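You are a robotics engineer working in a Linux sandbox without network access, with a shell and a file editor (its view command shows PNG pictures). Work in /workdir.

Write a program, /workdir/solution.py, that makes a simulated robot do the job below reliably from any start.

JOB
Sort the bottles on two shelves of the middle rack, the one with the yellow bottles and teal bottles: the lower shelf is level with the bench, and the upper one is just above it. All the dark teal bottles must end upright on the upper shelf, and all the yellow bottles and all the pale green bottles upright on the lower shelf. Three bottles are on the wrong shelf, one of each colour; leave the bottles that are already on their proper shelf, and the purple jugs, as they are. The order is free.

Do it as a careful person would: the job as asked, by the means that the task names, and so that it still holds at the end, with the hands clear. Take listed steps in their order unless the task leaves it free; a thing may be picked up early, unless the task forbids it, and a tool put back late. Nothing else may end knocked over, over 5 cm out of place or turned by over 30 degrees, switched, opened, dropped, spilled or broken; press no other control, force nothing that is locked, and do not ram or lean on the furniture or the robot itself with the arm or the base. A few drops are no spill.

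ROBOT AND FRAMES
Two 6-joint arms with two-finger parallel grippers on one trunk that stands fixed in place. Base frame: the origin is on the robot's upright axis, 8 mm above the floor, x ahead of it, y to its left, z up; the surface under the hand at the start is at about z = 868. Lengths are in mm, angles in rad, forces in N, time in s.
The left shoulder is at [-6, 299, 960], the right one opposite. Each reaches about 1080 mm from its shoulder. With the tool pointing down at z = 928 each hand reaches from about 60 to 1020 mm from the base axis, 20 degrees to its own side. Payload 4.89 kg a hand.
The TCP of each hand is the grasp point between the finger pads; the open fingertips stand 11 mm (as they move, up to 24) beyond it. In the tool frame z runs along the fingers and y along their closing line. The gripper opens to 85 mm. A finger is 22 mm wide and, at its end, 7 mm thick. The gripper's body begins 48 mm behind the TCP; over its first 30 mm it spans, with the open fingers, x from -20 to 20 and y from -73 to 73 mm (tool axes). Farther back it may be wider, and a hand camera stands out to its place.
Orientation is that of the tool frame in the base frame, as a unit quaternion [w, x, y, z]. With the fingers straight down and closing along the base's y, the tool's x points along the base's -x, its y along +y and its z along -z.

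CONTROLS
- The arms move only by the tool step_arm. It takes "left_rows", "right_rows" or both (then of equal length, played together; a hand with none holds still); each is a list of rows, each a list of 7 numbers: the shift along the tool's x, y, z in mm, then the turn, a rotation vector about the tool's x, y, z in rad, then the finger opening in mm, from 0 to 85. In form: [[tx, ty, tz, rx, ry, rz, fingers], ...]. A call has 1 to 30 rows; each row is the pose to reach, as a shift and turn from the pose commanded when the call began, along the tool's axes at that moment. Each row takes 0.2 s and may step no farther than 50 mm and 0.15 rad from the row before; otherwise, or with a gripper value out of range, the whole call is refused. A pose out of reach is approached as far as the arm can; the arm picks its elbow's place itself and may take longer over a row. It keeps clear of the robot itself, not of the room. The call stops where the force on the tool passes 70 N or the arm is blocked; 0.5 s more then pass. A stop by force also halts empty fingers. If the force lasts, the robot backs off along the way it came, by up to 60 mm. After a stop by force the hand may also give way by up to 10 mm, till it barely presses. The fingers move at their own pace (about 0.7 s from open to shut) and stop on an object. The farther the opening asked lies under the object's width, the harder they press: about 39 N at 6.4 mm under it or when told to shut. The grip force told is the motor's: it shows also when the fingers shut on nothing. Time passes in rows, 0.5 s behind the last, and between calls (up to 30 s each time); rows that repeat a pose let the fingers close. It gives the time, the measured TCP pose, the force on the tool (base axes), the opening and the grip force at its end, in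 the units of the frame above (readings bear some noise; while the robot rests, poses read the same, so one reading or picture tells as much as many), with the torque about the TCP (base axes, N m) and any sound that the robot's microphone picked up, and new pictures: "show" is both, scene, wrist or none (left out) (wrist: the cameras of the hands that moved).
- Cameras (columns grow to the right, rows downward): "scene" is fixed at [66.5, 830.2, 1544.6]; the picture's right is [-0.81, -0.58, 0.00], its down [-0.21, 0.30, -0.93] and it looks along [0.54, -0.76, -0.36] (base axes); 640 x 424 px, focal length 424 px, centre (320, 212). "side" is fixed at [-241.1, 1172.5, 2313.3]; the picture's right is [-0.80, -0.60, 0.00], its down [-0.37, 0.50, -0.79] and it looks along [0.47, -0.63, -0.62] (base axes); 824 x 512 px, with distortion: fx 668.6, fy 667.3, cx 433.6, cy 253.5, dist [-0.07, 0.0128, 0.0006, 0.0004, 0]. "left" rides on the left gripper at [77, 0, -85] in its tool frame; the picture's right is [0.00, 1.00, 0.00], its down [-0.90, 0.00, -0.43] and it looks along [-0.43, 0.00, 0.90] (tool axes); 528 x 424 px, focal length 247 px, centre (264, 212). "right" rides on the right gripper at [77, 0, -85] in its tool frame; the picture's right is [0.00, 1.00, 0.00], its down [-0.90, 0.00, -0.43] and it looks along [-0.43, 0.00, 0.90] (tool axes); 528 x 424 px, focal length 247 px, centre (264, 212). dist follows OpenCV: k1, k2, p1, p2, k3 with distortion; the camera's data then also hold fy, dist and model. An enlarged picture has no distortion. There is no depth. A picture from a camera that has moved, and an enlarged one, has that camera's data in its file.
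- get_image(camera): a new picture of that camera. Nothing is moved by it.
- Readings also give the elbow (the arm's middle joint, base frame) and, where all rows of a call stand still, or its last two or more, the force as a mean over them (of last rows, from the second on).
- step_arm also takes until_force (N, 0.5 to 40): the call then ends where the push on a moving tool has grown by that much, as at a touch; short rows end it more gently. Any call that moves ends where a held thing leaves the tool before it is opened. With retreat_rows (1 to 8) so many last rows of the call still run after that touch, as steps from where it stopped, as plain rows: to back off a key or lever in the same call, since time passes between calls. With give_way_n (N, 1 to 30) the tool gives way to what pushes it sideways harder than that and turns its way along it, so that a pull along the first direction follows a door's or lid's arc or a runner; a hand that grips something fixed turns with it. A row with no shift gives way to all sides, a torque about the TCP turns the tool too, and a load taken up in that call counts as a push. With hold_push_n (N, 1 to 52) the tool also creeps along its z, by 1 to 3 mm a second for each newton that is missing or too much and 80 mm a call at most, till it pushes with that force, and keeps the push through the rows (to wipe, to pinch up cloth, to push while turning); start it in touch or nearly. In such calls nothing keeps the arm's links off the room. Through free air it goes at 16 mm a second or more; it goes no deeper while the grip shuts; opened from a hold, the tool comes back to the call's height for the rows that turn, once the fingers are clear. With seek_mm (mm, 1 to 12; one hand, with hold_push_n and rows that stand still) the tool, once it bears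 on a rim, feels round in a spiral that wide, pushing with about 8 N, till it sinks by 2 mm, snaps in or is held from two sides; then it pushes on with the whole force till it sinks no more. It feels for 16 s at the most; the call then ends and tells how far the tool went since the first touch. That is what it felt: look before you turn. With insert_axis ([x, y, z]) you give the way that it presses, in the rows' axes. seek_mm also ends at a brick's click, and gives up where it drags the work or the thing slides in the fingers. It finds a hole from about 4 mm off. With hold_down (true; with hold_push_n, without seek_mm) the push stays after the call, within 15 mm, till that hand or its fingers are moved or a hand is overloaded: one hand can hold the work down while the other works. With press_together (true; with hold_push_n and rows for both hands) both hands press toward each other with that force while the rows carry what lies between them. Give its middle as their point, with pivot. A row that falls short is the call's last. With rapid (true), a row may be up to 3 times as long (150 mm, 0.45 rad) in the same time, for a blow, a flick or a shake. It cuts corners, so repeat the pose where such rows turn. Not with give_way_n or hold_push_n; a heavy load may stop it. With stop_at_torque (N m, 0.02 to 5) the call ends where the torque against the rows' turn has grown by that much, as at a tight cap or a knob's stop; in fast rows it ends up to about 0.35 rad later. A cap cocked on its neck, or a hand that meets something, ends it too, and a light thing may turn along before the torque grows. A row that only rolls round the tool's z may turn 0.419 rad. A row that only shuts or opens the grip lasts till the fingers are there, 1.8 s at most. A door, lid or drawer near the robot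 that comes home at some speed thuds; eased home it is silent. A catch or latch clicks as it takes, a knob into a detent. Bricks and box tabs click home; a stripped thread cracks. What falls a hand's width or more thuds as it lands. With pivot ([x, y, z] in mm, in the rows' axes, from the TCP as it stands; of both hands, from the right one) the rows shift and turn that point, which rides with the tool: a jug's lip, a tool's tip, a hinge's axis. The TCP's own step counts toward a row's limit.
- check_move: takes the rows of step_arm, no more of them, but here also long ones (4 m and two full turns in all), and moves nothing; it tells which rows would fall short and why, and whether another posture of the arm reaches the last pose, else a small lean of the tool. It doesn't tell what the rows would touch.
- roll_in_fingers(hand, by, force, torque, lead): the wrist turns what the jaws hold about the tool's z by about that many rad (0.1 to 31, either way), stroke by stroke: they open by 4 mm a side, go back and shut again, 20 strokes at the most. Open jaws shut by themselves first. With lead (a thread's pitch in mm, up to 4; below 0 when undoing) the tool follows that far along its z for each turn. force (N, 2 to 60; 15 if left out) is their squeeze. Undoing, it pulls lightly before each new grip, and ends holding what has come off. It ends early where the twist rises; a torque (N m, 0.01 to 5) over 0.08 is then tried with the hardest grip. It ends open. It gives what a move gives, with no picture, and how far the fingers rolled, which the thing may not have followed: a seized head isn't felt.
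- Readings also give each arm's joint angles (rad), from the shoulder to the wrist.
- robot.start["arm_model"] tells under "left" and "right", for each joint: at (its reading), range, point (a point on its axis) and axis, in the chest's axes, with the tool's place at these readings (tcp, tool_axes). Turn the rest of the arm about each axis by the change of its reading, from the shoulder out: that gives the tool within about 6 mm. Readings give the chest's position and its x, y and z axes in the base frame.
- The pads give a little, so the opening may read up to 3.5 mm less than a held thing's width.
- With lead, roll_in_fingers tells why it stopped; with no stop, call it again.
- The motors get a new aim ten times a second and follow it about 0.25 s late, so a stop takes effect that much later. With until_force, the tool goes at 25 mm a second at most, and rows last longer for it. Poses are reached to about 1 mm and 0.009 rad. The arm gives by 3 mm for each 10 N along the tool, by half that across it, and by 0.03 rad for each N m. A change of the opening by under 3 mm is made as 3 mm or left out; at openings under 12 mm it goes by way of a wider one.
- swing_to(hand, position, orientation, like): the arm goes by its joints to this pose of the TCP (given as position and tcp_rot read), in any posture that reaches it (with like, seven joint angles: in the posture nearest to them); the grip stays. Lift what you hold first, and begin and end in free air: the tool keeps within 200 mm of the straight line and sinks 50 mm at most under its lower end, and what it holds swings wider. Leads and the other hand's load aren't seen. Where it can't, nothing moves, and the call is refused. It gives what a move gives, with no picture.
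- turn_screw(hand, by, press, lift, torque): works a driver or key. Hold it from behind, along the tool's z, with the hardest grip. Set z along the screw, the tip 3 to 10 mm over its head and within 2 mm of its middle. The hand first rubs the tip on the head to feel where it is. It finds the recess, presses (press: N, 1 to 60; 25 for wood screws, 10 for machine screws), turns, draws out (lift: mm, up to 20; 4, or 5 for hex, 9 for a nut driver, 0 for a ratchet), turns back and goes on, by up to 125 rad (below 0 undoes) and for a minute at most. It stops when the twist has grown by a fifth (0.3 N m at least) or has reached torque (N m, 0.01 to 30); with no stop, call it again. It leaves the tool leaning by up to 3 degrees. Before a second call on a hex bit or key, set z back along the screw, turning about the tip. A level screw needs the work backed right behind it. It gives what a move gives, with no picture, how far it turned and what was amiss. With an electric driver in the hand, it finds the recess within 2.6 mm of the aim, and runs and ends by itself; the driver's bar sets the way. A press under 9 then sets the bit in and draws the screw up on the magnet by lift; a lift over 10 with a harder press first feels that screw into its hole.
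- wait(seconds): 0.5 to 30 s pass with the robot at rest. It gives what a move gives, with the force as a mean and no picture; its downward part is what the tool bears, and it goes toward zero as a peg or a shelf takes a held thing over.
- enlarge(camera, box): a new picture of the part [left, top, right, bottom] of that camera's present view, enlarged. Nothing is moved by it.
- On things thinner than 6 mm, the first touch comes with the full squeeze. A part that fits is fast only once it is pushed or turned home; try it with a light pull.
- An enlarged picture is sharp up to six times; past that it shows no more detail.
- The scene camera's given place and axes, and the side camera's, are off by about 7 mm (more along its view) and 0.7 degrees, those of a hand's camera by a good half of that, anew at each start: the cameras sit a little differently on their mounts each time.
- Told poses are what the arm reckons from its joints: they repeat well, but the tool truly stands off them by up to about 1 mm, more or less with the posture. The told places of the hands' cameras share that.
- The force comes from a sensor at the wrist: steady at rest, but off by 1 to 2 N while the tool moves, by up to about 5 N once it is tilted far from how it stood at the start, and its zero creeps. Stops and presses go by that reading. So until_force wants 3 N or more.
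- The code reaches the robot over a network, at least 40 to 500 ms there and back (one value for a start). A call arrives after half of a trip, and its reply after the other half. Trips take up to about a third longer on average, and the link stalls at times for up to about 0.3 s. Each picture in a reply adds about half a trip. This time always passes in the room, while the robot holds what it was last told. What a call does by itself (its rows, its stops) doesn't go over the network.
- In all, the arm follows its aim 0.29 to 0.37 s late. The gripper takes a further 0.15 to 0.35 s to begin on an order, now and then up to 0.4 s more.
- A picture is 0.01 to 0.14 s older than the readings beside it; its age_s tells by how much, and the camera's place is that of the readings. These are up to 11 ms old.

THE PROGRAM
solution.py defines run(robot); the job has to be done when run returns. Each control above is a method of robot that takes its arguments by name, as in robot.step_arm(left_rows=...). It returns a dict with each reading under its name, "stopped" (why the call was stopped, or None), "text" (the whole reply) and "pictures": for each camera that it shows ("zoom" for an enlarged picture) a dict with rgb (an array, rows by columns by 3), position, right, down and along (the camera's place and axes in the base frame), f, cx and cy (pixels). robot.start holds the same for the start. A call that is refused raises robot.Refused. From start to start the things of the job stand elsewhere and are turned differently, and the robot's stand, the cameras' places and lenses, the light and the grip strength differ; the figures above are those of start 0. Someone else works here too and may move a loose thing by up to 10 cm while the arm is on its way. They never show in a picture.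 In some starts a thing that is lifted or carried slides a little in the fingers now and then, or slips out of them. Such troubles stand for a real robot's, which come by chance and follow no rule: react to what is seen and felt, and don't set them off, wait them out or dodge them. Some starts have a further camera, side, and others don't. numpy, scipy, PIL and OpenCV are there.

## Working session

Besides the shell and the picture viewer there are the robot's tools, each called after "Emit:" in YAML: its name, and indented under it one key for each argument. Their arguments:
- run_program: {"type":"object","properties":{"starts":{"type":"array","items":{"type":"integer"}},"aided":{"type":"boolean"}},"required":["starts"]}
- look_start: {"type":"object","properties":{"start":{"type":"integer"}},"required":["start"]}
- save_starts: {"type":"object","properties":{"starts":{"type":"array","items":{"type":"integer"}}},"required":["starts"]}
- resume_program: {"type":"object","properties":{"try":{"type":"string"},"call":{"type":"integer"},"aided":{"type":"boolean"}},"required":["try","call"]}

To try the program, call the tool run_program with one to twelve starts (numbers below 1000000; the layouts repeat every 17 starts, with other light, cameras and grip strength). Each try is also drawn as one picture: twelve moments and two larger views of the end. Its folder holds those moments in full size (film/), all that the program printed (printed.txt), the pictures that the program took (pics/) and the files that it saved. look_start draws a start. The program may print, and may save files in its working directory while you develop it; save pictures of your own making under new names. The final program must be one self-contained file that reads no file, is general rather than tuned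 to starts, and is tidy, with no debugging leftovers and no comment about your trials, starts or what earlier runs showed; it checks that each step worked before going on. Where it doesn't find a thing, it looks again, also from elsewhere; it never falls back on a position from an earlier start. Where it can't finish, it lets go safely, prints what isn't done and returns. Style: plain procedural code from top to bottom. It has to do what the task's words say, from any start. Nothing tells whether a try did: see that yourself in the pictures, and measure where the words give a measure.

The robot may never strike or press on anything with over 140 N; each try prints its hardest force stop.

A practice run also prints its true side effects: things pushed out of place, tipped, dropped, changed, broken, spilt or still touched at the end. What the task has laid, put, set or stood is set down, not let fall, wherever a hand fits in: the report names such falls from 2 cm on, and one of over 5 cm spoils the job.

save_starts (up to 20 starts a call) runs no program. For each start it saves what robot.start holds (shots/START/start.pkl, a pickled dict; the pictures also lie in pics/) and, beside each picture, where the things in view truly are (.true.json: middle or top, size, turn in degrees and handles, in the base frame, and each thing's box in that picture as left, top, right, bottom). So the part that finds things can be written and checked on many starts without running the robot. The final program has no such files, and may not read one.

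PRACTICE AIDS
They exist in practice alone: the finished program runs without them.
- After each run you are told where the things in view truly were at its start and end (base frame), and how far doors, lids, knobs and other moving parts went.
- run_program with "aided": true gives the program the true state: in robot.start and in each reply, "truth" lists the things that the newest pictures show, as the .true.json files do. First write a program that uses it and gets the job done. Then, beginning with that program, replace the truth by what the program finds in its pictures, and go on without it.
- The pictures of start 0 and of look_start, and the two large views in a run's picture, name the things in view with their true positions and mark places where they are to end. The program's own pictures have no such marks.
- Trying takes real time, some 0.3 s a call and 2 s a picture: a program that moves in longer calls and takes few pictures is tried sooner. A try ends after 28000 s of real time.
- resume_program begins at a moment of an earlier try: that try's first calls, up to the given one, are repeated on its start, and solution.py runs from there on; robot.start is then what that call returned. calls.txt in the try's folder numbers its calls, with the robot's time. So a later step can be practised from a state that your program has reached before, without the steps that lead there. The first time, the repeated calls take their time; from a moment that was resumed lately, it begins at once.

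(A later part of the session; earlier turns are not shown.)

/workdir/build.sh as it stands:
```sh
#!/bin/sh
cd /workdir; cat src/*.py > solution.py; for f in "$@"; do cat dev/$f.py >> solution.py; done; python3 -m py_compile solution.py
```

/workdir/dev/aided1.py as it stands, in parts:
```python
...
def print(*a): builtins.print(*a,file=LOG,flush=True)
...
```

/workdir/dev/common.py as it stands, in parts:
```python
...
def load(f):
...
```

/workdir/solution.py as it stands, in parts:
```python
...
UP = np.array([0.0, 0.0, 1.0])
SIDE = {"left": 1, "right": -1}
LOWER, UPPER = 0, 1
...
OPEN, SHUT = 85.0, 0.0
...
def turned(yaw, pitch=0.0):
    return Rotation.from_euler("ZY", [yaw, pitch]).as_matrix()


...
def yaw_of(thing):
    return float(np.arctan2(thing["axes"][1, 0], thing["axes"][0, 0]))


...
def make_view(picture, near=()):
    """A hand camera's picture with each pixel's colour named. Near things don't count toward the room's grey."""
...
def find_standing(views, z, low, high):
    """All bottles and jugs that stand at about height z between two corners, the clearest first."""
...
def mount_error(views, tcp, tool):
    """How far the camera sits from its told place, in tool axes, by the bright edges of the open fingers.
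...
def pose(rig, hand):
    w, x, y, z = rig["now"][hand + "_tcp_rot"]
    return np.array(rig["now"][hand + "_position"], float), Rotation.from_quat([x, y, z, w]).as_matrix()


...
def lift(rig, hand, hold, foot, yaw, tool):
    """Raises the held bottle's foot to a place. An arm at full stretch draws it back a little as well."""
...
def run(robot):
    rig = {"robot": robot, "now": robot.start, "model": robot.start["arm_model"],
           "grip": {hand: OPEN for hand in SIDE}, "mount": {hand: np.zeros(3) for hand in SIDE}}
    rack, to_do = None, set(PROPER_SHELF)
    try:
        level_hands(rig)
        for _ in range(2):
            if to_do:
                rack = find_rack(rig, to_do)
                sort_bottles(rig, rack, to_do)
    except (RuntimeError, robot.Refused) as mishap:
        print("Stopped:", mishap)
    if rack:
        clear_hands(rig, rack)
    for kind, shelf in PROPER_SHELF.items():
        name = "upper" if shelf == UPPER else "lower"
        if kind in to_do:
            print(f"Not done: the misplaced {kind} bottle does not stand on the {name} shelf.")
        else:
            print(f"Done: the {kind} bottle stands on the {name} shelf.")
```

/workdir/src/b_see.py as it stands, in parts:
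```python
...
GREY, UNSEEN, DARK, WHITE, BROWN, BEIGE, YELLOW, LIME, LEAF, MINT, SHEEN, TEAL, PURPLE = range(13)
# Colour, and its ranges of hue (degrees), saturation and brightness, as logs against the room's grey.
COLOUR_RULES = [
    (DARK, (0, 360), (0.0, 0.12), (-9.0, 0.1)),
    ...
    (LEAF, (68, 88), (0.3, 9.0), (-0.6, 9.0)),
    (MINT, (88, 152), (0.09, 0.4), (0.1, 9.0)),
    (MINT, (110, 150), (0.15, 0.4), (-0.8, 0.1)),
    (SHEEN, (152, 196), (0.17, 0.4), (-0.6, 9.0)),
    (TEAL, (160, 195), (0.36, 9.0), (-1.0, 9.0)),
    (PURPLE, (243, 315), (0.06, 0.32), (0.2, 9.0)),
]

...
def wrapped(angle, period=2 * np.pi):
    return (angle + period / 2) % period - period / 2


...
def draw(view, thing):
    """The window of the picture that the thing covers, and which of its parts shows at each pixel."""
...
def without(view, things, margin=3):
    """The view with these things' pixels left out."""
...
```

Emit:
run_program:
  starts: [118,135,152]
  aided: true

```text
start 118: the program ran to its end; ended at 340 s after 168 calls; force stops 0; side effects: none; picture: runs/025_start118/film.png
truly, at the start (base frame, mm): bathroom cleaner bottle middle [912.0, -56.0, 1360.0], turned -124.0 degrees; centre rack third shelf top [1001.0, -180.0, 873.0], turned -93.0 degrees; toilet cleaner bottle middle [906.0, -14.0, 966.0], turned -92.0 degrees; centre rack fourth shelf top [1001.0, -180.0, 1247.0], turned -93.0 degrees; bleach bottle middle [948.0, -334.0, 1347.0], turned -57.0 degrees; price card middle [830.0, 204.0, 1210.0], turned -93.0 degrees; toilet cleaner bottle middle [894.0, 196.0, 1340.0], turned -97.0 degrees; bathroom cleaner cap middle [889.0, 212.0, 1098.0], turned -89.0 degrees; toilet cleaner bottle middle [877.0, 66.0, 1340.0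], turned -96.0 degrees; toilet cleaner cap middle [896.0, 217.0, 1441.0], turned -97.0 degrees
truly, at the end (base frame, mm): bathroom cleaner bottle middle [895.0, -30.0, 986.0], turned 175.0 degrees; toilet cleaner bottle middle [885.0, -223.0, 1340.0], turned -176.0 degrees; bleach bottle middle [915.0, -197.0, 973.0], turned -65.0 degrees; price card middle [786.0, -588.0, 1212.0], turned -93.0 degrees; price card middle [791.0, -486.0, 1580.0], turned -93.0 degrees; floor cleaner jug middle [850.0, -520.0, 1368.0], turned -101.0 degrees; floor cleaner cap middle [851.0, -515.0, 1486.0], turned -101.0 degrees
Done: the green bottle stands on the lower shelf.
Done: the yellow bottle stands on the lower shelf.
Done: the teal bottle stands on the upper shelf.

start 135: the program ran to its end; ended at 497 s after 271 calls; force stops 0; side effects: none; picture: runs/025_start135/film.png
truly, at the start (base frame, mm): bathroom cleaner bottle middle [912.0, -56.0, 1360.0], turned -124.0 degrees; centre rack third shelf top [1001.0, -180.0, 873.0], turned -93.0 degrees; toilet cleaner bottle middle [906.0, -14.0, 966.0], turned -92.0 degrees; centre rack fourth shelf top [1001.0, -180.0, 1247.0], turned -93.0 degrees; bleach bottle middle [948.0, -334.0, 1347.0], turned -57.0 degrees
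truly, at the end (base frame, mm): bathroom cleaner bottle middle [918.0, -31.0, 986.0], turned 177.0 degrees; centre rack third shelf top [1001.0, -180.0, 873.0], turned -93.0 degrees; toilet cleaner bottle middle [884.0, -223.0, 1340.0], turned -177.0 degrees; centre rack fourth shelf top [1001.0, -180.0, 1247.0], turned -93.0 degrees; bleach bottle middle [909.0, -196.0, 973.0], turned -57.0 degrees; price card middle [786.0, -588.0, 1212.0], turned -93.0 degrees; price card middle [791.0, -486.0, 1580.0], turned -93.0 degrees; floor cleaner jug middle [850.0, -520.0, 1368.0], turned -101.0 degrees; floor cleaner cap middle [851.0, -515.0, 1486.0], turned -101.0 degrees
truly, parts that move: spray bottle trigger turns from 0 (shut) to 20 (open) degrees: -0 at the start, -0 to -0 on the way, -0 at the end
Done: the green bottle stands on the lower shelf.
Done: the yellow bottle stands on the lower shelf.
Done: the teal bottle stands on the upper shelf.

start 152: the program ran to its end; ended at 352 s after 168 calls; force stops 0; side effects: none; picture: runs/025_start152/film.png
truly, at the start (base frame, mm): bathroom cleaner bottle middle [912.0, -56.0, 1360.0], turned -124.0 degrees; centre rack third shelf top [1001.0, -180.0, 873.0], turned -93.0 degrees; toilet cleaner bottle middle [906.0, -14.0, 966.0], turned -92.0 degrees; centre rack fourth shelf top [1001.0, -180.0, 1247.0], turned -93.0 degrees; bleach bottle middle [948.0, -334.0, 1347.0], turned -57.0 degrees
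truly, at the end (base frame, mm): bathroom cleaner bottle middle [889.0, -35.0, 986.0], turned 178.0 degrees; centre rack third shelf top [1001.0, -180.0, 873.0], turned -93.0 degrees; toilet cleaner bottle middle [883.0, -213.0, 1340.0], turned -176.0 degrees; centre rack fourth shelf top [1001.0, -180.0, 1247.0], turned -93.0 degrees; bleach bottle middle [907.0, -184.0, 973.0], turned -60.0 degrees; price card middle [786.0, -588.0, 1212.0], turned -93.0 degrees; price card middle [791.0, -486.0, 1580.0], turned -93.0 degrees; floor cleaner jug middle [850.0, -520.0, 1368.0], turned -101.0 degrees; floor cleaner cap middle [851.0, -515.0, 1486.0], turned -101.0 degrees
Done: the green bottle stands on the lower shelf.
Done: the yellow bottle stands on the lower shelf.
Done: the teal bottle stands on the upper shelf.
```

```bash
cd /workdir && ./build.sh && diff solution.py final_018.py; for d in runs/025_start*; do echo == $d; grep -A3 -E "pitch:-0.(30|45) " $d/log.txt | grep -E "next_move" | tail -1 | cut -c1-220; grep -E "short call|STOP|SOUND" $d/log.txt | cut -c1-150;  grep -A1 -E "^[0-9]+ take" $d/log.txt | grep -B1 yellow | cut -c1-170; done
```

```text
821,830d820
< def lift(rig, hand, hold, foot, yaw, tool):
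<     """Raises the held bottle's foot to a place. An arm at full stretch draws it back a little as well."""
<     for _ in range(3):
<         rise = foot[2] - held_thing(rig, hand, hold)["foot"][2]
<         if rise > 6:
<             spare = wrist_frame(rig, hand, pose(rig, hand)[0] + rise * UP, tool[:, 2])[3]
<             foot = foot - 1.5 * max(5 - spare, 0) * heading(yaw)
<             carry(rig, hand, hold, foot, tool, SLOW / 2)
< 
< 
902c892,894
<     lift(rig, hand, hold, foot + LIFT * UP, plan["yaw"], tool)
---
>     for _ in range(3):
>         if held_thing(rig, hand, hold)["foot"][2] < foot[2] + LIFT - 6:
>             carry(rig, hand, hold, foot + LIFT * UP, tool, SLOW / 2)
== runs/025_start118
221 next_move {worth:-106.80 thing:yellow(910,-57,1246 yaw -125 up 1.0 m 0.94) hand:right grip:910,-57,1366 pitch:-0.30 yaw:0.45 opening:82.37 turn:None spot:872,-373,1247 spot_yaw:-0.15}   
  short call 146 right aim 699,-234,1062 err [-2.67  0.33  0.02] 2.7 F [2.4, 0.4, -11.1] w 43.3 spare 235 j [0.099, 0.194, 0.0, 1.953, 0.571, -1.62, 0
235 take hold(slid 0.00)  w 48.4 gf 19 Fz -3.8   TRUE 914,-55,1247 yaw 42 tilt 0 
237 check_hold -  w 48.4 gf 19 Fz -8.9 hold(slid 0.00)yellow(911,-57,1265 yaw -155 up 1.0 m 0.00)  TRUE 915,-54,1266 yaw 41 tilt 0 
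--
283 take hold(slid 0.00)  w 43.3 gf 20 Fz -4.6   TRUE 876,-372,1247 yaw 3 tilt 0 
285 check_hold -  w 43.3 gf 19 Fz -11.0 hold(slid 0.00)yellow(873,-372,1267 yaw -174 up 1.0 m 0.00)  TRUE 877,-371,1266 yaw 3 tilt 0 
== runs/025_start135
384 next_move {worth:-107.89 thing:yellow(912,-56,1245 yaw 56 up 1.0 m 0.97) hand:right grip:912,-56,1365 pitch:-0.30 yaw:0.45 opening:82.88 turn:None spot:888,-90,1244 spot_yaw:-0.05}   
  short call 156 right aim 440,-540,1400 err [-0.7  2.   2.7] 3.4 F [-1.5, 1.6, 1.8] w 85.3 spare 264 j [-0.726, -0.562, 0.0, 1.651, -0.476, -1.449, -
396 take hold(slid 0.00)  w 48.0 gf 25 Fz 2.6   TRUE 915,-54,1247 yaw 42 tilt 0 
398 check_hold -  w 48.0 gf 24 Fz -3.0 hold(slid 0.00)yellow(912,-56,1265 yaw 24 up 1.0 m 0.00)  TRUE 915,-54,1266 yaw 41 tilt 0 
--
440 take hold(slid 0.00)  w 42.8 gf 25 Fz 1.9   TRUE 891,-89,1247 yaw 9 tilt 0 
443 check_hold -  w 42.8 gf 26 Fz -3.4 hold(slid 12.00)yellow(891,-89,1255 yaw 8 up 1.0 m 0.00)  TRUE 893,-89,1253 yaw 9 tilt 0 
== runs/025_start152
230 next_move {worth:-109.09 thing:yellow(912,-56,1247 yaw 56 up 1.0 m 0.96) hand:right grip:912,-56,1367 pitch:-0.30 yaw:0.40 opening:84.39 turn:None spot:873,-363,1245 spot_yaw:-0.15}   
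245 take hold(slid 0.00)  w 48.4 gf 30 Fz 0.6   TRUE 916,-53,1247 yaw 39 tilt 1 
247 check_hold -  w 48.4 gf 30 Fz -6.8 hold(slid 0.00)yellow(912,-56,1266 yaw 22 up 1.0 m 0.00)  TRUE 916,-53,1266 yaw 39 tilt 0 
--
293 take hold(slid 0.00)  w 43.2 gf 31 Fz -0.6   TRUE 877,-362,1247 yaw 7 tilt 0 
295 check_hold -  w 43.2 gf 30 Fz -6.1 hold(slid 0.00)yellow(878,-363,1267 yaw 5 up 1.0 m 0.00)  TRUE 878,-362,1266 yaw 7 tilt 0 
```

```bash
cd /workdir && grep -v -E "aim_error|check_spot|lower True" runs/025_start135/log.txt | sed -E 's/ up 1.0//g; s/worth:[-0-9.]+ //g; s/ m 0.00//g' | cut -c1-190 | sed -n 1,85p
cat > dev/lifttest.py <<'EOF'

def run(robot):
    rig = {"robot": robot, "now": robot.start, "model": _MODEL, "grip": {"left": OPEN, "right": SHUT}, "mount": {h: np.zeros(3) for h in SIDE}}
    rig["mount"]["right"] = np.array([3., 4, 3])
    tcp, tool = pose(rig, "right"); yaw = np.arctan2(tool[1, 2], tool[0, 2])
    hold = {"kind": "yellow", "foot": tool.T @ (-120 * UP), "axes": tool.T @ turned(yaw), "slid": 0.0}
    lift(rig, "right", hold, tcp - 100 * UP, yaw, tool)
    print("moved", pose(rig, "right")[0] - tcp, "slid", hold["slid"], rig["now"]["right_joint angles"])
EOF
./build.sh lifttest; python3 - <<'EOF'
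import pickle,glob
m=pickle.load(open(sorted(glob.glob('/workdir/shots/*/start.pkl'))[0],'rb'))['arm_model']
open('/workdir/solution.py','a').write('\n_MODEL='+repr(m)+'\n')
EOF
```

```text
30 mount_error 3,-0,-6   
45 mount_error 6,0,4   
45 survey {origin:823,0,0 yaw:-0.05 z:[870.38 1244.00] span:[-521.25 209.02]}   cpu 6
45 next_move {thing:green(954,-336,1246 yaw 0 m 0.72) hand:right grip:954,-336,1360 pitch:-0.12 yaw:0.05 opening:85.00 turn:None spot:897,-420,870 spot_yaw:-0.05}   
58 look_closely True green(947,-334,1247 yaw 0 m 0.77)  TRUE 948,-334,1247 yaw 123 tilt 0 
58 next_move {thing:green(947,-334,1247 yaw 0 m 0.77) hand:right grip:947,-334,1361 pitch:-0.12 yaw:0.00 opening:85.00 turn:None spot:897,-420,870 spot_yaw:-0.05}   
68 take hold(slid 0.00)  w 60.1 gf 24 Fz 2.9   TRUE 948,-334,1247 yaw 122 tilt 0 
70 check_hold -  w 61.2 gf 25 Fz -3.3 hold(slid 9.00)green(948,-335,1258 yaw 0)  TRUE 953,-336,1257 yaw 123 tilt 7 
72 check_hold -  w 61.2 gf 24 Fz -2.7 hold(slid 7.50)green(948,-334,1269 yaw 0)  TRUE 953,-335,1266 yaw 123 tilt 7 
77 check_hold -  w 61.2 gf 25 Fz -2.6 hold(slid 7.50)green(711,-334,1288 yaw 0)  TRUE 716,-334,1285 yaw 122 tilt 7 
85 check_hold -  w 59.2 gf 25 Fz -3.4 hold(slid 1.50)green(711,-335,1293 yaw 0)  TRUE 713,-336,1291 yaw 124 tilt 6 
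96 check_hold -  w 59.2 gf 24 Fz -2.6 hold(slid 3.00)green(947,-335,1261 yaw 0)  TRUE 950,-336,1261 yaw 123 tilt 6 
102 set_down green(948,-335,1244 yaw 0)   TRUE 961,-336,1247 yaw 123 tilt 0 
107 look_closely True green(959,-336,1247 yaw 0 m 0.74)  TRUE 961,-336,1247 yaw 123 tilt 0 
107 next_move {thing:green(959,-336,1247 yaw 0 m 0.74) hand:right grip:959,-336,1361 pitch:-0.12 yaw:0.05 opening:85.00 turn:None spot:907,-226,870 spot_yaw:-0.05}   
117 take hold(slid 0.00)  w 64.4 gf 26 Fz 2.6   TRUE 961,-336,1247 yaw 123 tilt 0 
119 check_hold -  w 64.4 gf 26 Fz -3.8 hold(slid 1.50)green(959,-337,1265 yaw 0)  TRUE 961,-337,1266 yaw 124 tilt 0 
124 check_hold -  w 64.4 gf 26 Fz -2.2 hold(slid 0.00)green(710,-348,1288 yaw 0)  TRUE 712,-348,1288 yaw 123 tilt 0 
132 check_hold -  w 59.6 gf 23 Fz -3.5 hold(slid 1.50)green(710,-349,1285 yaw 0)  TRUE 712,-348,1285 yaw 126 tilt 2 
143 check_hold -  w 59.6 gf 22 Fz -3.2 hold(slid 1.50)green(960,-336,1263 yaw 0)  TRUE 961,-336,1263 yaw 126 tilt 2 
150 set_down green(959,-336,1244 yaw 0)   TRUE 965,-336,1247 yaw 125 tilt 0 
155 look_closely True green(963,-337,1247 yaw 0 m 0.74)  TRUE 965,-336,1247 yaw 125 tilt 0 
155 next_move {thing:green(963,-337,1247 yaw 0 m 0.74) hand:right grip:963,-337,1361 pitch:-0.12 yaw:0.05 opening:85.00 turn:None spot:897,-420,870 spot_yaw:-0.05}   
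165 take hold(slid 0.00)  w 64.0 gf 26 Fz 2.2   TRUE 965,-337,1247 yaw 125 tilt 0 
168 check_hold -  w 62.9 gf 23 Fz -2.2 hold(slid 15.00)green(964,-337,1252 yaw 0)  TRUE 968,-337,1251 yaw 126 tilt 7 
171 check_hold -  w 63.1 gf 24 Fz -2.8 hold(slid 36.00)green(956,-337,1246 yaw 0)  TRUE 959,-336,1247 yaw 127 tilt 7 
174 check_hold -  w 57.3 gf 24 Fz 4.6 hold(slid 36.00)green(937,-338,1268 yaw 0)  TRUE 956,-336,1247 yaw 132 tilt 1 
181 set_down green(937,-338,1244 yaw 0)   TRUE 955,-334,1247 yaw 132 tilt 0 
186 look_closely True green(954,-334,1246 yaw 0 m 0.76)  TRUE 955,-334,1247 yaw 132 tilt 0 
186 next_move {thing:green(954,-334,1246 yaw 0 m 0.76) hand:right grip:954,-334,1360 pitch:-0.12 yaw:0.05 opening:85.00 turn:None spot:897,-420,870 spot_yaw:-0.05}   
196 take hold(slid 0.00)  w 63.1 gf 24 Fz 2.2   TRUE 955,-335,1247 yaw 131 tilt 0 
198 check_hold -  w 62.4 gf 24 Fz -2.9 hold(slid 10.50)green(955,-334,1256 yaw 0)  TRUE 955,-334,1256 yaw 129 tilt 1 
200 check_hold -  w 62.4 gf 25 Fz -3.2 hold(slid 10.50)green(954,-334,1266 yaw 0)  TRUE 954,-334,1267 yaw 129 tilt 1 
205 check_hold -  w 62.0 gf 22 Fz -3.1 hold(slid 9.00)green(710,-348,1287 yaw 0)  TRUE 712,-348,1287 yaw 128 tilt 4 
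213 check_hold -  w 59.2 gf 21 Fz -3.6 hold(slid 3.00)green(710,-348,1292 yaw 0)  TRUE 704,-348,1290 yaw 127 tilt 5 
224 check_hold -  w 59.2 gf 22 Fz -2.6 hold(slid 4.50)green(954,-334,1262 yaw 0)  TRUE 943,-335,1261 yaw 127 tilt 5 
231 set_down green(954,-334,1244 yaw 0)   TRUE 952,-334,1247 yaw 127 tilt 0 
236 look_closely True green(952,-335,1247 yaw 0 m 0.77)  TRUE 952,-334,1247 yaw 127 tilt 0 
236 next_move {thing:green(952,-335,1247 yaw 0 m 0.77) hand:right grip:952,-335,1361 pitch:-0.12 yaw:0.00 opening:85.00 turn:None spot:908,-196,870 spot_yaw:-0.05}   
246 take hold(slid 0.00)  w 59.6 gf 25 Fz 2.6   TRUE 952,-335,1247 yaw 126 tilt 0 
247 check_hold -  w 59.6 gf 24 Fz -3.6 hold(slid 1.50)green(953,-335,1265 yaw 0)  TRUE 953,-336,1266 yaw 126 tilt 1 
252 check_hold -  w 59.6 gf 25 Fz -2.3 hold(slid 0.00)green(712,-336,1289 yaw 0)  TRUE 712,-336,1289 yaw 126 tilt 0 
259 check_hold -  w 59.6 gf 24 Fz -2.5 hold(slid 0.00)green(719,-186,911 yaw -3)  TRUE 720,-187,910 yaw 123 tilt 1 
268 check_hold -  w 59.6 gf 25 Fz -2.1 hold(slid 0.00)green(909,-196,887 yaw -3)  TRUE 909,-197,886 yaw 123 tilt 1 
275 set_down green(909,-196,870 yaw -3)   TRUE 909,-196,873 yaw 123 tilt 0 
280 look_closely True green(908,-196,874 yaw 0 m 0.80)  TRUE 909,-196,873 yaw 123 tilt 0 
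280 next_move {thing:teal(909,-14,869 yaw 85 m 0.53) hand:right grip:909,-14,957 pitch:0.00 yaw:0.10 opening:75.00 turn:{thing:teal(909,-14,869 yaw 85 m 0.53) hand:left grip:911,7,1053 pitch
285 look_closely True teal(903,-15,872 yaw 82 m 0.70)  TRUE 906,-14,873 yaw 88 tilt 0 
285 next_move {thing:teal(903,-15,872 yaw 82 m 0.70) hand:right grip:903,-15,960 pitch:0.00 yaw:0.05 opening:75.00 turn:{thing:teal(903,-15,872 yaw 82 m 0.70) hand:left grip:906,6,1056 pitch
  short call 156 right aim 440,-540,1400 err [-0.7  2.   2.7] 3.4 F [-1.5, 1.6, 1.8] w 85.3 spare 264 j [-0.726, -0.562, 0.0, 1.651, -0.476, -1.449, -0.002] t: 292.2
306 take hold(slid 0.00)  w 33.6 gf 26 Fz -6.0   TRUE 906,-14,873 yaw 88 tilt 0 
318 set_down teal(903,-14,870 yaw 16)   TRUE 910,-22,873 yaw 22 tilt 0 
330 look_closely True teal(906,-23,871 yaw 22 m 0.95)  TRUE 910,-22,873 yaw 22 tilt 0 
330 next_move {thing:teal(906,-23,871 yaw 22 m 0.95) hand:right grip:906,-23,959 pitch:0.00 yaw:0.35 opening:75.37 turn:None spot:882,-224,1244 spot_yaw:0.05}   
342 take hold(slid 0.00)  w 47.6 gf 25 Fz 2.4   TRUE 910,-22,873 yaw 22 tilt 0 
344 check_hold -  w 46.8 gf 24 Fz 2.6 hold(slid 18.00)teal(907,-24,874 yaw 20)  TRUE 909,-22,873 yaw 19 tilt 1 
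346 check_hold -  w 46.8 gf 24 Fz -3.3 hold(slid 18.00)teal(905,-23,890 yaw 20)  TRUE 908,-22,889 yaw 19 tilt 1 
350 check_hold -  w 46.8 gf 24 Fz -3.0 hold(slid 18.00)teal(722,-89,911 yaw 20)  TRUE 725,-87,910 yaw 19 tilt 1 
356 check_hold -  w 46.1 gf 21 Fz -3.5 hold(slid 30.00)teal(717,-232,1272 yaw 3)  TRUE 718,-232,1271 yaw 3 tilt 0 
358 check_hold -  w 46.1 gf 21 Fz -2.7 hold(slid 30.00)teal(716,-233,1284 yaw 3)  TRUE 717,-233,1283 yaw 3 tilt 0 
366 check_hold -  w 46.1 gf 21 Fz -3.7 hold(slid 30.00)teal(882,-223,1261 yaw 3)  TRUE 883,-223,1260 yaw 3 tilt 1 
372 set_down teal(882,-224,1244 yaw 3)   TRUE 884,-223,1247 yaw 3 tilt 0 
378 look_closely True teal(880,-223,1245 yaw 1 m 1.03)  TRUE 884,-223,1247 yaw 3 tilt 0 
378 next_move {thing:yellow(918,-56,1244 yaw -128 m 0.91) hand:right grip:918,-56,1364 pitch:-0.30 yaw:0.45 opening:80.21 turn:None spot:888,-90,1244 spot_yaw:-0.05}   
384 look_closely True yellow(912,-56,1245 yaw 56 m 0.97)  TRUE 912,-56,1247 yaw 56 tilt 0 
384 next_move {thing:yellow(912,-56,1245 yaw 56 m 0.97) hand:right grip:912,-56,1365 pitch:-0.30 yaw:0.45 opening:82.88 turn:None spot:888,-90,1244 spot_yaw:-0.05}   
396 take hold(slid 0.00)  w 48.0 gf 25 Fz 2.6   TRUE 915,-54,1247 yaw 42 tilt 0 
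398 check_hold -  w 48.0 gf 24 Fz -3.0 hold(slid 0.00)yellow(912,-56,1265 yaw 24)  TRUE 915,-54,1266 yaw 41 tilt 0 
403 check_hold -  w 48.0 gf 24 Fz -3.3 hold(slid 0.00)yellow(719,-149,1285 yaw 25)  TRUE 723,-148,1287 yaw 42 tilt 1 
408 check_hold -  w 47.2 gf 23 Fz -2.9 hold(slid 0.00)yellow(724,-81,1283 yaw -3)  TRUE 727,-81,1285 yaw 10 tilt 1 
416 check_hold -  w 47.2 gf 22 Fz -3.5 hold(slid 0.00)yellow(888,-90,1260 yaw -3)  TRUE 892,-90,1261 yaw 9 tilt 1 
423 set_down yellow(888,-90,1244 yaw -3)   TRUE 891,-89,1247 yaw 9 tilt 0 
429 look_closely True yellow(890,-89,1247 yaw 10 m 0.96)  TRUE 891,-89,1247 yaw 9 tilt 0 
429 next_move {thing:yellow(890,-89,1247 yaw 10 m 0.96) hand:right grip:890,-89,1367 pitch:-0.12 yaw:0.15 opening:68.98 turn:None spot:916,-31,870 spot_yaw:-0.05}   
440 take hold(slid 0.00)  w 42.8 gf 25 Fz 1.9   TRUE 891,-89,1247 yaw 9 tilt 0 
443 check_hold -  w 42.8 gf 26 Fz -3.4 hold(slid 12.00)yellow(891,-89,1255 yaw 8)  TRUE 893,-89,1253 yaw 9 tilt 0 
444 check_hold -  w 42.8 gf 26 Fz -3.3 hold(slid 12.00)yellow(886,-91,1266 yaw 8)  TRUE 888,-90,1265 yaw 9 tilt 0 
448 check_hold -  w 42.8 gf 26 Fz -3.3 hold(slid 13.50)yellow(720,-114,1286 yaw 8)  TRUE 723,-115,1286 yaw 9 tilt 0 
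455 check_hold -  w 42.8 gf 26 Fz -2.4 hold(slid 18.00)yellow(725,-21,905 yaw -2)  TRUE 726,-21,906 yaw -2 tilt 0 
464 check_hold -  w 42.8 gf 26 Fz -3.1 hold(slid 18.00)yellow(915,-31,886 yaw -2)  TRUE 917,-31,887 yaw -3 tilt 0 
471 set_down yellow(916,-31,870 yaw -2)   TRUE 918,-31,873 yaw -3 tilt 0 
477 look_closely True yellow(916,-31,872 yaw -5 m 0.91)  TRUE 918,-31,873 yaw -3 tilt 0 
477 next_move -   
484 look_closely True teal(880,-223,1245 yaw 3 m 1.04)  TRUE 884,-223,1247 yaw 3 tilt 0 
484 next_move -   
```

Emit:
resume_program:
  try: "019_start118"
  call: 115
  aided: true

```text
start 118: the program ran to its end; ended at 236 s after 2 calls; force stops 0; side effects: bath is still touched; picture: runs/026_start118/film.png
truly, at the start (base frame, mm): bathroom cleaner bottle middle [912.0, -56.0, 1360.0], turned -124.0 degrees; centre rack third shelf top [1001.0, -180.0, 873.0], turned -93.0 degrees; toilet cleaner bottle middle [906.0, -14.0, 966.0], turned -92.0 degrees; centre rack fourth shelf top [1001.0, -180.0, 1247.0], turned -93.0 degrees; bleach bottle middle [948.0, -334.0, 1347.0], turned -57.0 degrees; price card middle [830.0, 204.0, 1210.0], turned -93.0 degrees; toilet cleaner bottle middle [894.0, 196.0, 1340.0], turned -97.0 degrees; bathroom cleaner cap middle [889.0, 212.0, 1098.0], turned -89.0 degrees; toilet cleaner bottle middle [877.0, 66.0, 1340.0], turned -96.0 degrees; toilet cleaner cap middle [896.0, 217.0, 1441.0], turned -97.0 degrees
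truly, at the end (base frame, mm): bathroom cleaner bottle middle [901.0, -61.0, 1379.0], turned -138.0 degrees; centre rack third shelf top [1001.0, -180.0, 873.0], turned -93.0 degrees; toilet cleaner bottle middle [881.0, -233.0, 1340.0], turned -177.0 degrees; bleach bottle middle [914.0, -189.0, 973.0], turned -65.0 degrees; bathroom cleaner cap middle [903.0, -60.0, 1492.0], turned -138.0 degrees; toilet cleaner bottle middle [877.0, 66.0, 1340.0], turned -96.0 degrees; toilet cleaner cap middle [879.0, 87.0, 1441.0], turned -96.0 degrees; toilet cleaner cap middle [901.0, -232.0, 1441.0], turned -177.0 degrees; toilet cleaner cap middle [1093.0, -84.0, 1441.0], turned -93.0 degrees; toilet cleaner bottle middle [1092.0, -104.0, 1340.0], turned -93.0 degrees; price card middle [821.0, 47.0, 1579.0], turned -93.0 degrees; toilet cleaner bottle middle [894.0, 196.0, 1340.0], turned -97.0 degrees; toilet cleaner bottle middle [1124.0, 67.0, 1340.0], turned -89.0 degrees; toilet cleaner cap middle [896.0, 217.0, 1441.0], turned -97.0 degrees; floor cleaner jug middle [1080.0, -329.0, 1368.0], turned -97.0 degrees; lemon washing powder box middle [850.0, -68.0, 1710.0], turned -94.0 degrees
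moved [-15.2  -7.4  18.3] slid 0.0 [0.185, 0.785, 0.0, 0.264, -0.398, -1.311, 0.035]
```

```bash
cd /workdir && ./build.sh && wc -l solution.py
```

```text
1007 solution.py
```

```bash
cd /workdir && cat > /tmp/an135.py <<'EOF'
import pickle, sys, numpy as np, cv2
sys.path.insert(0,'/workdir')
from solution import *
from PIL import Image
np.set_printoptions(suppress=True,precision=0)
S=pickle.load(open('runs/025_start135/shots.pkl','rb'))
M={'left':np.array([3.,0,-6]),'right':np.array([6.,0,4])}
def V(s,near=()):
    w,x,y,z=s['rot']; R=Rotation.from_quat([x,y,z,w]).as_matrix(); p=dict(s['pic']); p['position']=p['position']+R@M[s['hand']]
    return make_view(p,near)
tr={}
for s in S[:8]:
    for t in s['truth'] or []:
        if ('bottle' in t['name'] or 'jug' in t['name']) and t['centre'][2]<1100 and abs(t['centre'][1]+180)<520: tr[(t['name'],tuple(t['centre']))]=t
for k,t in tr.items(): print(k,t['yaw'])
low=[S[i] for i in (2,3,6,7)]
f=find_standing([V(s) for s in low],873,(540,-800),(1300,800))
for t in f: print(t['kind'],t['foot'],round(np.degrees(yaw_of(t))),round(t['match'],2),round(t['area']))
PAL=np.array([[90,90,90],[0,0,60],[30,30,30],[255,255,255],[120,60,20],[220,190,140],[255,200,0],[200,255,0],[60,200,0],[170,255,200],[100,180,200],[0,130,130],[190,130,255]],np.uint8)
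sel=[S[6],S[7]]+[s for s in S if 78<s['t']<84 or 125<s['t']<131]
print([(s['t'],s['tcp']) for s in sel])
im=np.vstack([np.hstack([s['pic']['rgb'] for s in sel]),np.hstack([PAL[V(s)['colours']] for s in sel])])
Image.fromarray(im).resize((im.shape[1]*3//4,im.shape[0]*3//4)).save('/tmp/an135.png')
EOF
python3 /tmp/an135.py
```

```text
('toilet cleaner bottle', (906.0, -14.0, 966.0)) -92.0
yellow [887. 213. 871.] 90 0.93 17000
yellow [1126.  195.  869.] 73 0.75 9950
teal [908. -14. 870.] 91 0.53 8411
yellow [1098.    8.  872.] -103 0.74 7968
green [ 898. -553.  874.] 0 0.57 5793
[(43.0, [440.8, -61.6, 1062.9]), (45.3, [439.8, -230.1, 1062.3]), (80.8, [699.8, -255.5, 1054.2]), (127.8, [693.8, -430.9, 1054.4])]
```

View /tmp/an135.png

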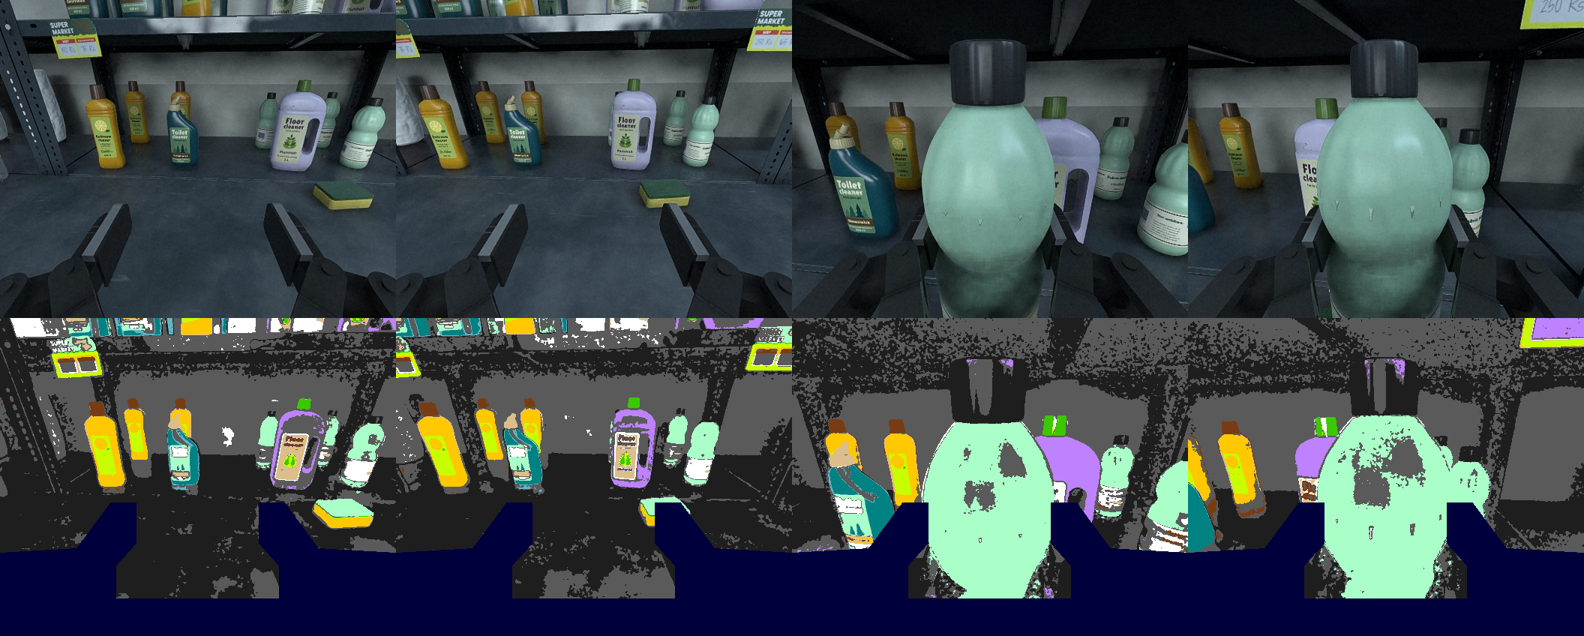

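```bash
cd /workdir && nproc && cat > dev/surveys.py <<'EOF'
import pickle, sys, glob, json, os, numpy as np, cv2, importlib
sys.path.insert(0,'/workdir')
from solution import *
import solution
from PIL import Image
def load(d):
    fs=[f for f in sorted(glob.glob(d+'/pics/*.png')) if not os.path.basename(f).startswith('000')][:8]
    if [f.split('_')[-1] for f in fs]!=['left.png']*4+['right.png']*4: return None
    ps=[{**json.load(open(f[:-3]+'json')),'rgb':np.array(Image.open(f).convert('RGB'))} for f in fs]
    if not all(abs(p['position'][2]-z)<40 for p,z in zip(ps,[1514,1514,1140,1140]*2)): return None
    return ps
def views_of(ps):
    vs=[make_view(p) for p in ps]
    for own in (vs[:4],vs[4:]):
        A=own[-1]['axes']; c,s=0.9035,0.4286
        tool=A.T@np.array([[0,1,0],[-c,0,-s],[-s,0,c]]); tcp=own[-1]['position']-tool@[77,0,-85]
        m=mount_error(own,tcp,tool)
        for v in own: v['position']=v['position']+tool@m
    return {UPPER:[vs[i] for i in (0,1,4,5)],LOWER:[vs[i] for i in (2,3,6,7)]}
def dirs():
    D={}
    for d in sorted(glob.glob('/workdir/runs/*_start*')):
        if len(glob.glob(d+'/pics/*.png'))>12 and int(os.path.basename(d)[:3]) not in (21,22,23,24,26): D[int(d.split('start')[1])]=d
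    return D
def one(item):
    n,d=item; ps=load(d)
    if not ps: return None
    V=views_of(ps)
    return n,[find_standing(V[sh],873+374*sh,(540,-800),(1300,800)) for sh in (0,1)]
if __name__=='__main__':
    from multiprocessing import Pool
    cv2.setNumThreads(1)
    R=dict(filter(None,Pool().map(one,sorted(dirs().items()),1)))
    pickle.dump(R,open(sys.argv[1],'wb'))
    print(len(R),'surveys')
    M={}
    for n,rows in R.items():
        for sh,want in ((0,{'yellow':1,'teal':1,'jug':1,'green':1}),(1,{'teal':2,'yellow':1,'green':1,'jug':1})):
            st=max([t for t in rows[0] if t['kind']=='teal'],key=lambda t:t['area'])['foot']
            for k,c in want.items():
                ms=sorted([t['match'] for t in rows[sh] if t['kind']==k and t['foot'][0]<st[0]+135 and -680<t['foot'][1]-st[1]<330],reverse=True)+[0,0]
                M.setdefault((sh,k),[]).append((round(float(ms[c-1]),2),n))
    for k,v in M.items(): print(k,'median',np.median([x[0] for x in v]),sorted(v)[:7])
    print('counts',np.bincount([len(r[0])+len(r[1]) for r in R.values()]))
EOF
OMP_NUM_THREADS=1 OPENBLAS_NUM_THREADS=1 timeout 570 python3 dev/surveys.py /tmp/R0.pkl
```

```text
2
96 surveys
(0, 'yellow') median 0.94 [(0.84, 5), (0.84, 100), (0.87, 108), (0.87, 112), (0.88, 24), (0.89, 12), (0.89, 26)]
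(0, 'teal') median 0.7 [(0.47, 50), (0.49, 101), (0.49, 118), (0.52, 33), (0.52, 314159), (0.53, 135), (0.54, 152)]
(0, 'jug') median 0.72 [(0.0, 135), (0.41, 125), (0.47, 152), (0.48, 102), (0.57, 127), (0.58, 118), (0.59, 120)]
(0, 'green') median 0.735 [(0.53, 125), (0.54, 120), (0.57, 135), (0.57, 152), (0.61, 102), (0.63, 100), (0.63, 118)]
(1, 'teal') median 0.69 [(0.56, 50), (0.57, 101), (0.57, 118), (0.58, 314159), (0.6, 1), (0.62, 33), (0.62, 127)]
(1, 'yellow') median 0.88 [(0.76, 100), (0.78, 112), (0.8, 36), (0.8, 121), (0.81, 1), (0.81, 47), (0.81, 4502)]
(1, 'green') median 0.71 [(0.59, 102), (0.61, 26), (0.64, 12), (0.65, 1), (0.65, 35), (0.65, 111), (0.65, 120)]
(1, 'jug') median 0.74 [(0.58, 102), (0.6, 125), (0.63, 118), (0.64, 109), (0.66, 135), (0.67, 100), (0.69, 27)]
counts [ 0  0  0  0  0  0  0  0  0  0  1  0  0  1  5 18 29 21 21]
```

```bash
cd /workdir && cat > /tmp/jug.py <<'EOF'
import sys; sys.path.insert(0,'/workdir/dev')
from surveys import *
R=pickle.load(open('/tmp/R0.pkl','rb')); D=dirs()
R[135][0].append([t for t in R[118][0] if t['kind']=='jug'][0])
rows=[]
for n in R:
    ps=load(D[n]); p=ps[7]; v=make_view(p)
    red, green, blue = cv2.split(np.log(cv2.GaussianBlur(p["rgb"].astype(np.float32), (0, 0), 0.9) + 6))
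    ch = red - (green + blue) / 2, 0.866 * (green - blue), np.maximum(np.maximum(red, green), blue)
    med=[np.median(c) for c in ch]; w,f,b=(c-m for c,m in zip(ch,med))
    out=[n,*med]
    for kind,sel in (('jug',lambda w,f,b:(f<0.02)&(b>0.3)),('green',lambda w,f,b:(w<0.03)&(b>0.3))):
        t=max([t for t in R[n][0] if t['kind']==kind],key=lambda t:t['area']); win,parts=draw(v,t)
        m=cv2.erode((parts>0).astype(np.uint8),np.ones((7,7),np.uint8))>0; m&=sel(w[win],f[win],b[win])
        out+=[np.median(w[win][m]),np.median(f[win][m]),np.median(b[win][m])]
    wall=(b>0.35)&(np.hypot(w,f)<0.25)&(without(v,R[n][0]+R[n][1],15)['colours']!=UNSEEN); wall[:70]=0; wall[200:]=0
    out+=[np.median(w[wall]),np.median(f[wall]),np.median(b[wall])] if wall.sum()>50 else [np.nan]*3
    rows.append(out)
A=np.array(rows); np.set_printoptions(suppress=True,precision=2,linewidth=200)
print('n | room w f b | jug w f b | green w f b | wall w f b')
print(A[np.isin(A[:,0],[135,125,152,102,127,118,120])])
print(np.nanpercentile(A,[0,5,50,95,100],axis=0)[:,1:])
print('jug hue',np.percentile(np.degrees(np.arctan2(A[:,5],A[:,4]))%360,[0,5,50,95,100]),'sat',np.percentile(np.hypot(A[:,5],A[:,4]),[0,5,50,95,100]))
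print('green hue',np.percentile(np.degrees(np.arctan2(A[:,8],A[:,7]))%360,[0,5,50,95,100]),'sat',np.percentile(np.hypot(A[:,8],A[:,7]),[0,5,50,95,100]))
print('wall hue',np.nanpercentile(wrapped(np.degrees(np.arctan2(A[:,11],A[:,10])),360),[0,5,50,95,100]),'sat',np.nanpercentile(np.hypot(A[:,11],A[:,10]),[0,5,50,95,100]))
EOF
python3 /tmp/jug.py
```

```text
n | room w f b | jug w f b | green w f b | wall w f b
[[102.    -0.09   0.01   3.8    0.05  -0.09   1.15  -0.04   0.2    1.13   0.13   0.1    0.6 ]
 [118.    -0.13  -0.09   4.32   0.04  -0.08   0.98  -0.02   0.16   0.94   0.11   0.09   0.57]
 [120.    -0.09  -0.     4.21   0.07  -0.1    1.02  -0.04   0.19   0.66   0.16   0.08   0.5 ]
 [125.    -0.12  -0.05   4.34   0.09  -0.09   0.95  -0.03   0.17   0.82   0.15   0.07   0.37]
 [127.    -0.12  -0.05   4.11   0.06  -0.1    0.97  -0.03   0.17   0.95   0.16   0.09   0.53]
 [135.    -0.21  -0.09   4.36   0.07  -0.07   0.9   -0.03   0.15   0.83   0.12   0.08   0.47]
 [152.    -0.14  -0.07   4.29   0.06  -0.08   1.01  -0.03   0.14   0.84   0.1    0.03   0.49]]
[[-0.21 -0.17  3.8  -0.   -0.15  0.9  -0.09  0.05  0.62  0.01 -0.    0.37]
 [-0.18 -0.11  3.9   0.01 -0.13  0.95 -0.08  0.12  0.7   0.03  0.    0.4 ]
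 [-0.09 -0.05  4.14  0.04 -0.11  1.04 -0.06  0.15  0.91  0.07  0.04  0.47]
 [ 0.    0.02  4.32  0.07 -0.08  1.16 -0.03  0.18  1.07  0.14  0.09  0.66]
 [ 0.05  0.06  4.4   0.09 -0.07  1.28 -0.02  0.2   1.13  0.16  0.12  1.2 ]]
jug hue [269.57 273.97 287.93 303.13 315.55] sat [0.08 0.1  0.12 0.13 0.15]
green hue [ 97.1   98.84 110.36 121.58 126.27] sat [0.06 0.13 0.16 0.19 0.21]
wall hue [-1.42  7.65 28.68 42.43 46.7 ] sat [0.01 0.04 0.09 0.17 0.19]
```

```bash
cd /workdir && python3 - <<'EOF'
import glob
p=[f for f in glob.glob('src/*.py') if 'COLOUR_RULES = [' in open(f).read()][0]; s=open(p).read()
old='''    (PURPLE, (243, 315), (0.06, 0.32), (0.2, 9.0)),
'''
new=old+'''    (PURPLE, (243, 350), (0.045, 0.2), (0.55, 9.0)),
'''
assert s.count(old)==1; s=s.replace(old,new)
old='''    (MINT, (88, 152), (0.09, 0.4), (0.1, 9.0)),
'''
new='''    (MINT, (76, 88), (0.11, 0.3), (0.35, 9.0)),
'''+old
assert s.count(old)==1; s=s.replace(old,new)
open(p,'w').write(s)
EOF
./build.sh && OMP_NUM_THREADS=1 OPENBLAS_NUM_THREADS=1 timeout 575 python3 dev/surveys.py /tmp/R1.pkl
```

```text
96 surveys
(0, 'yellow') median 0.94 [(0.84, 5), (0.84, 100), (0.87, 108), (0.87, 112), (0.88, 24), (0.89, 12), (0.89, 26)]
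(0, 'teal') median 0.75 [(0.51, 50), (0.53, 101), (0.53, 118), (0.56, 33), (0.56, 314159), (0.58, 135), (0.58, 152)]
(0, 'jug') median 0.75 [(0.67, 125), (0.67, 135), (0.68, 152), (0.69, 109), (0.7, 101), (0.7, 118), (0.7, 127)]
(0, 'green') median 0.755 [(0.57, 125), (0.62, 1), (0.63, 100), (0.68, 120), (0.69, 12), (0.69, 15), (0.69, 114)]
(1, 'teal') median 0.735 [(0.6, 50), (0.61, 101), (0.62, 118), (0.62, 314159), (0.64, 1), (0.66, 25), (0.66, 33)]
(1, 'yellow') median 0.88 [(0.76, 100), (0.78, 112), (0.8, 36), (0.8, 121), (0.81, 1), (0.81, 47), (0.81, 4502)]
(1, 'green') median 0.73 [(0.65, 12), (0.65, 111), (0.67, 1), (0.67, 20), (0.67, 26), (0.67, 35), (0.67, 100)]
(1, 'jug') median 0.77 [(0.66, 109), (0.67, 125), (0.68, 102), (0.68, 118), (0.69, 100), (0.7, 135), (0.71, 26)]
counts [ 0  0  0  0  0  0  0  0  0  0  0  0  0  2  2 14 21 25 32]
```

```bash
cd /workdir && python3 - <<'EOF'
import pickle,numpy as np
A,B=(pickle.load(open(f'/tmp/R{i}.pkl','rb')) for i in (0,1))
for nm,R in (('old',A),('new',B)):
    bad=[]
    for n,rows in R.items():
        st=max([t for t in rows[0] if t['kind']=='teal'],key=lambda t:t['area'])['foot']
        for sh,want,allw in ((0,{'yellow':1,'teal':1,'jug':1,'green':1},{'yellow':3,'teal':1,'jug':1,'green':3}),(1,{'teal':2,'yellow':1,'green':1,'jug':1},{'teal':4,'yellow':1,'green':1,'jug':3})):
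            for k in want:
                T=[t for t in rows[sh] if t['kind']==k and -680<t['foot'][1]-st[1]<330]
                F=[t for t in T if t['foot'][0]<st[0]+135]
                if len(F)!=want[k] or len(T)>allw[k]: bad.append((n,sh,k,[(np.round(t['foot'][:2]-st[:2]).tolist(),round(float(t['match']),2)) for t in T]))
    print(nm,len(bad)); [print(' ',b) for b in bad[:8]]
d=[]
for n in A:
    for sh in (0,1):
        for t in A[n][sh]:
            if t['area']>6000:
                c=[np.linalg.norm(u['foot']-t['foot']) for u in B[n][sh] if u['kind']==t['kind']]
                d.append(min(c,default=999))
print('shift old->new',np.percentile(d,[50,95,99,100]).round(1))
EOF
awk 'length>120' solution.py | wc -l; grep -c -E "_log|pickle|_MODEL" solution.py
```

```text
old 27
  (4, 1, 'teal', [([-35.0, 57.0], 0.72), ([-21.0, 186.0], 0.76), ([179.0, -110.0], 0.4), ([203.0, 59.0], 0.42), ([175.0, 225.0], 0.54)])
  (6, 1, 'teal', [([-21.0, 23.0], 0.76), ([-27.0, 147.0], 0.79), ([208.0, -118.0], 0.48), ([214.0, 54.0], 0.41), ([166.0, 209.0], 0.65)])
  (12, 1, 'teal', [([-32.0, 75.0], 0.68), ([-6.0, 205.0], 0.72), ([190.0, 229.0], 0.65), ([167.0, -102.0], 0.37), ([187.0, 66.0], 0.38)])
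  (12, 1, 'jug', [([-73.0, -506.0], 0.75), ([157.0, -322.0], 0.54), ([130.0, -527.0], 0.42)])
  (13, 1, 'teal', [([-25.0, 57.0], 0.77), ([-32.0, 186.0], 0.84), ([200.0, -90.0], 0.36), ([218.0, 85.0], 0.42), ([180.0, 248.0], 0.56)])
  (19, 1, 'teal', [([-23.0, 72.0], 0.77), ([218.0, -54.0], 0.49), ([-42.0, 191.0], 0.79), ([221.0, 119.0], 0.45), ([160.0, 269.0], 0.63)])
  (27, 1, 'teal', [([-22.0, 162.0], 0.82), ([-25.0, 33.0], 0.69), ([201.0, -116.0], 0.45), ([220.0, 63.0], 0.42), ([186.0, 224.0], 0.56)])
  (28, 1, 'teal', [([-31.0, 54.0], 0.7), ([-22.0, 184.0], 0.76), ([194.0, -93.0], 0.38), ([201.0, 75.0], 0.37), ([172.0, 237.0], 0.55)])
new 39
  (2, 1, 'teal', [([-23.0, 70.0], 0.75), ([-42.0, 192.0], 0.83), ([214.0, -60.0], 0.42), ([222.0, 120.0], 0.36), ([165.0, 273.0], 0.66)])
  (3, 1, 'teal', [([-4.0, 187.0], 0.79), ([-23.0, 59.0], 0.74), ([211.0, 47.0], 0.35), ([182.0, -122.0], 0.41), ([204.0, 216.0], 0.63)])
  (4, 1, 'teal', [([-30.0, 58.0], 0.76), ([-16.0, 187.0], 0.8), ([187.0, -107.0], 0.44), ([207.0, 61.0], 0.44), ([180.0, 226.0], 0.57)])
  (6, 1, 'teal', [([-21.0, 23.0], 0.8), ([-27.0, 147.0], 0.83), ([210.0, -117.0], 0.51), ([214.0, 54.0], 0.45), ([166.0, 209.0], 0.67)])
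  (11, 1, 'teal', [([-31.0, 54.0], 0.73), ([-24.0, 187.0], 0.81), ([193.0, -95.0], 0.36), ([208.0, 79.0], 0.35), ([173.0, 242.0], 0.61)])
  (12, 1, 'teal', [([-30.0, 76.0], 0.72), ([-6.0, 205.0], 0.76), ([167.0, -102.0], 0.4), ([189.0, 229.0], 0.65), ([189.0, 66.0], 0.41)])
  (12, 1, 'jug', [([-73.0, -506.0], 0.78), ([153.0, -320.0], 0.58), ([129.0, -523.0], 0.42)])
  (13, 1, 'teal', [([-25.0, 57.0], 0.81), ([-32.0, 186.0], 0.87), ([218.0, 85.0], 0.45), ([200.0, -90.0], 0.38), ([180.0, 248.0], 0.59)])
shift old->new [ 0.   5.   8.7 14.7]
0
0
```

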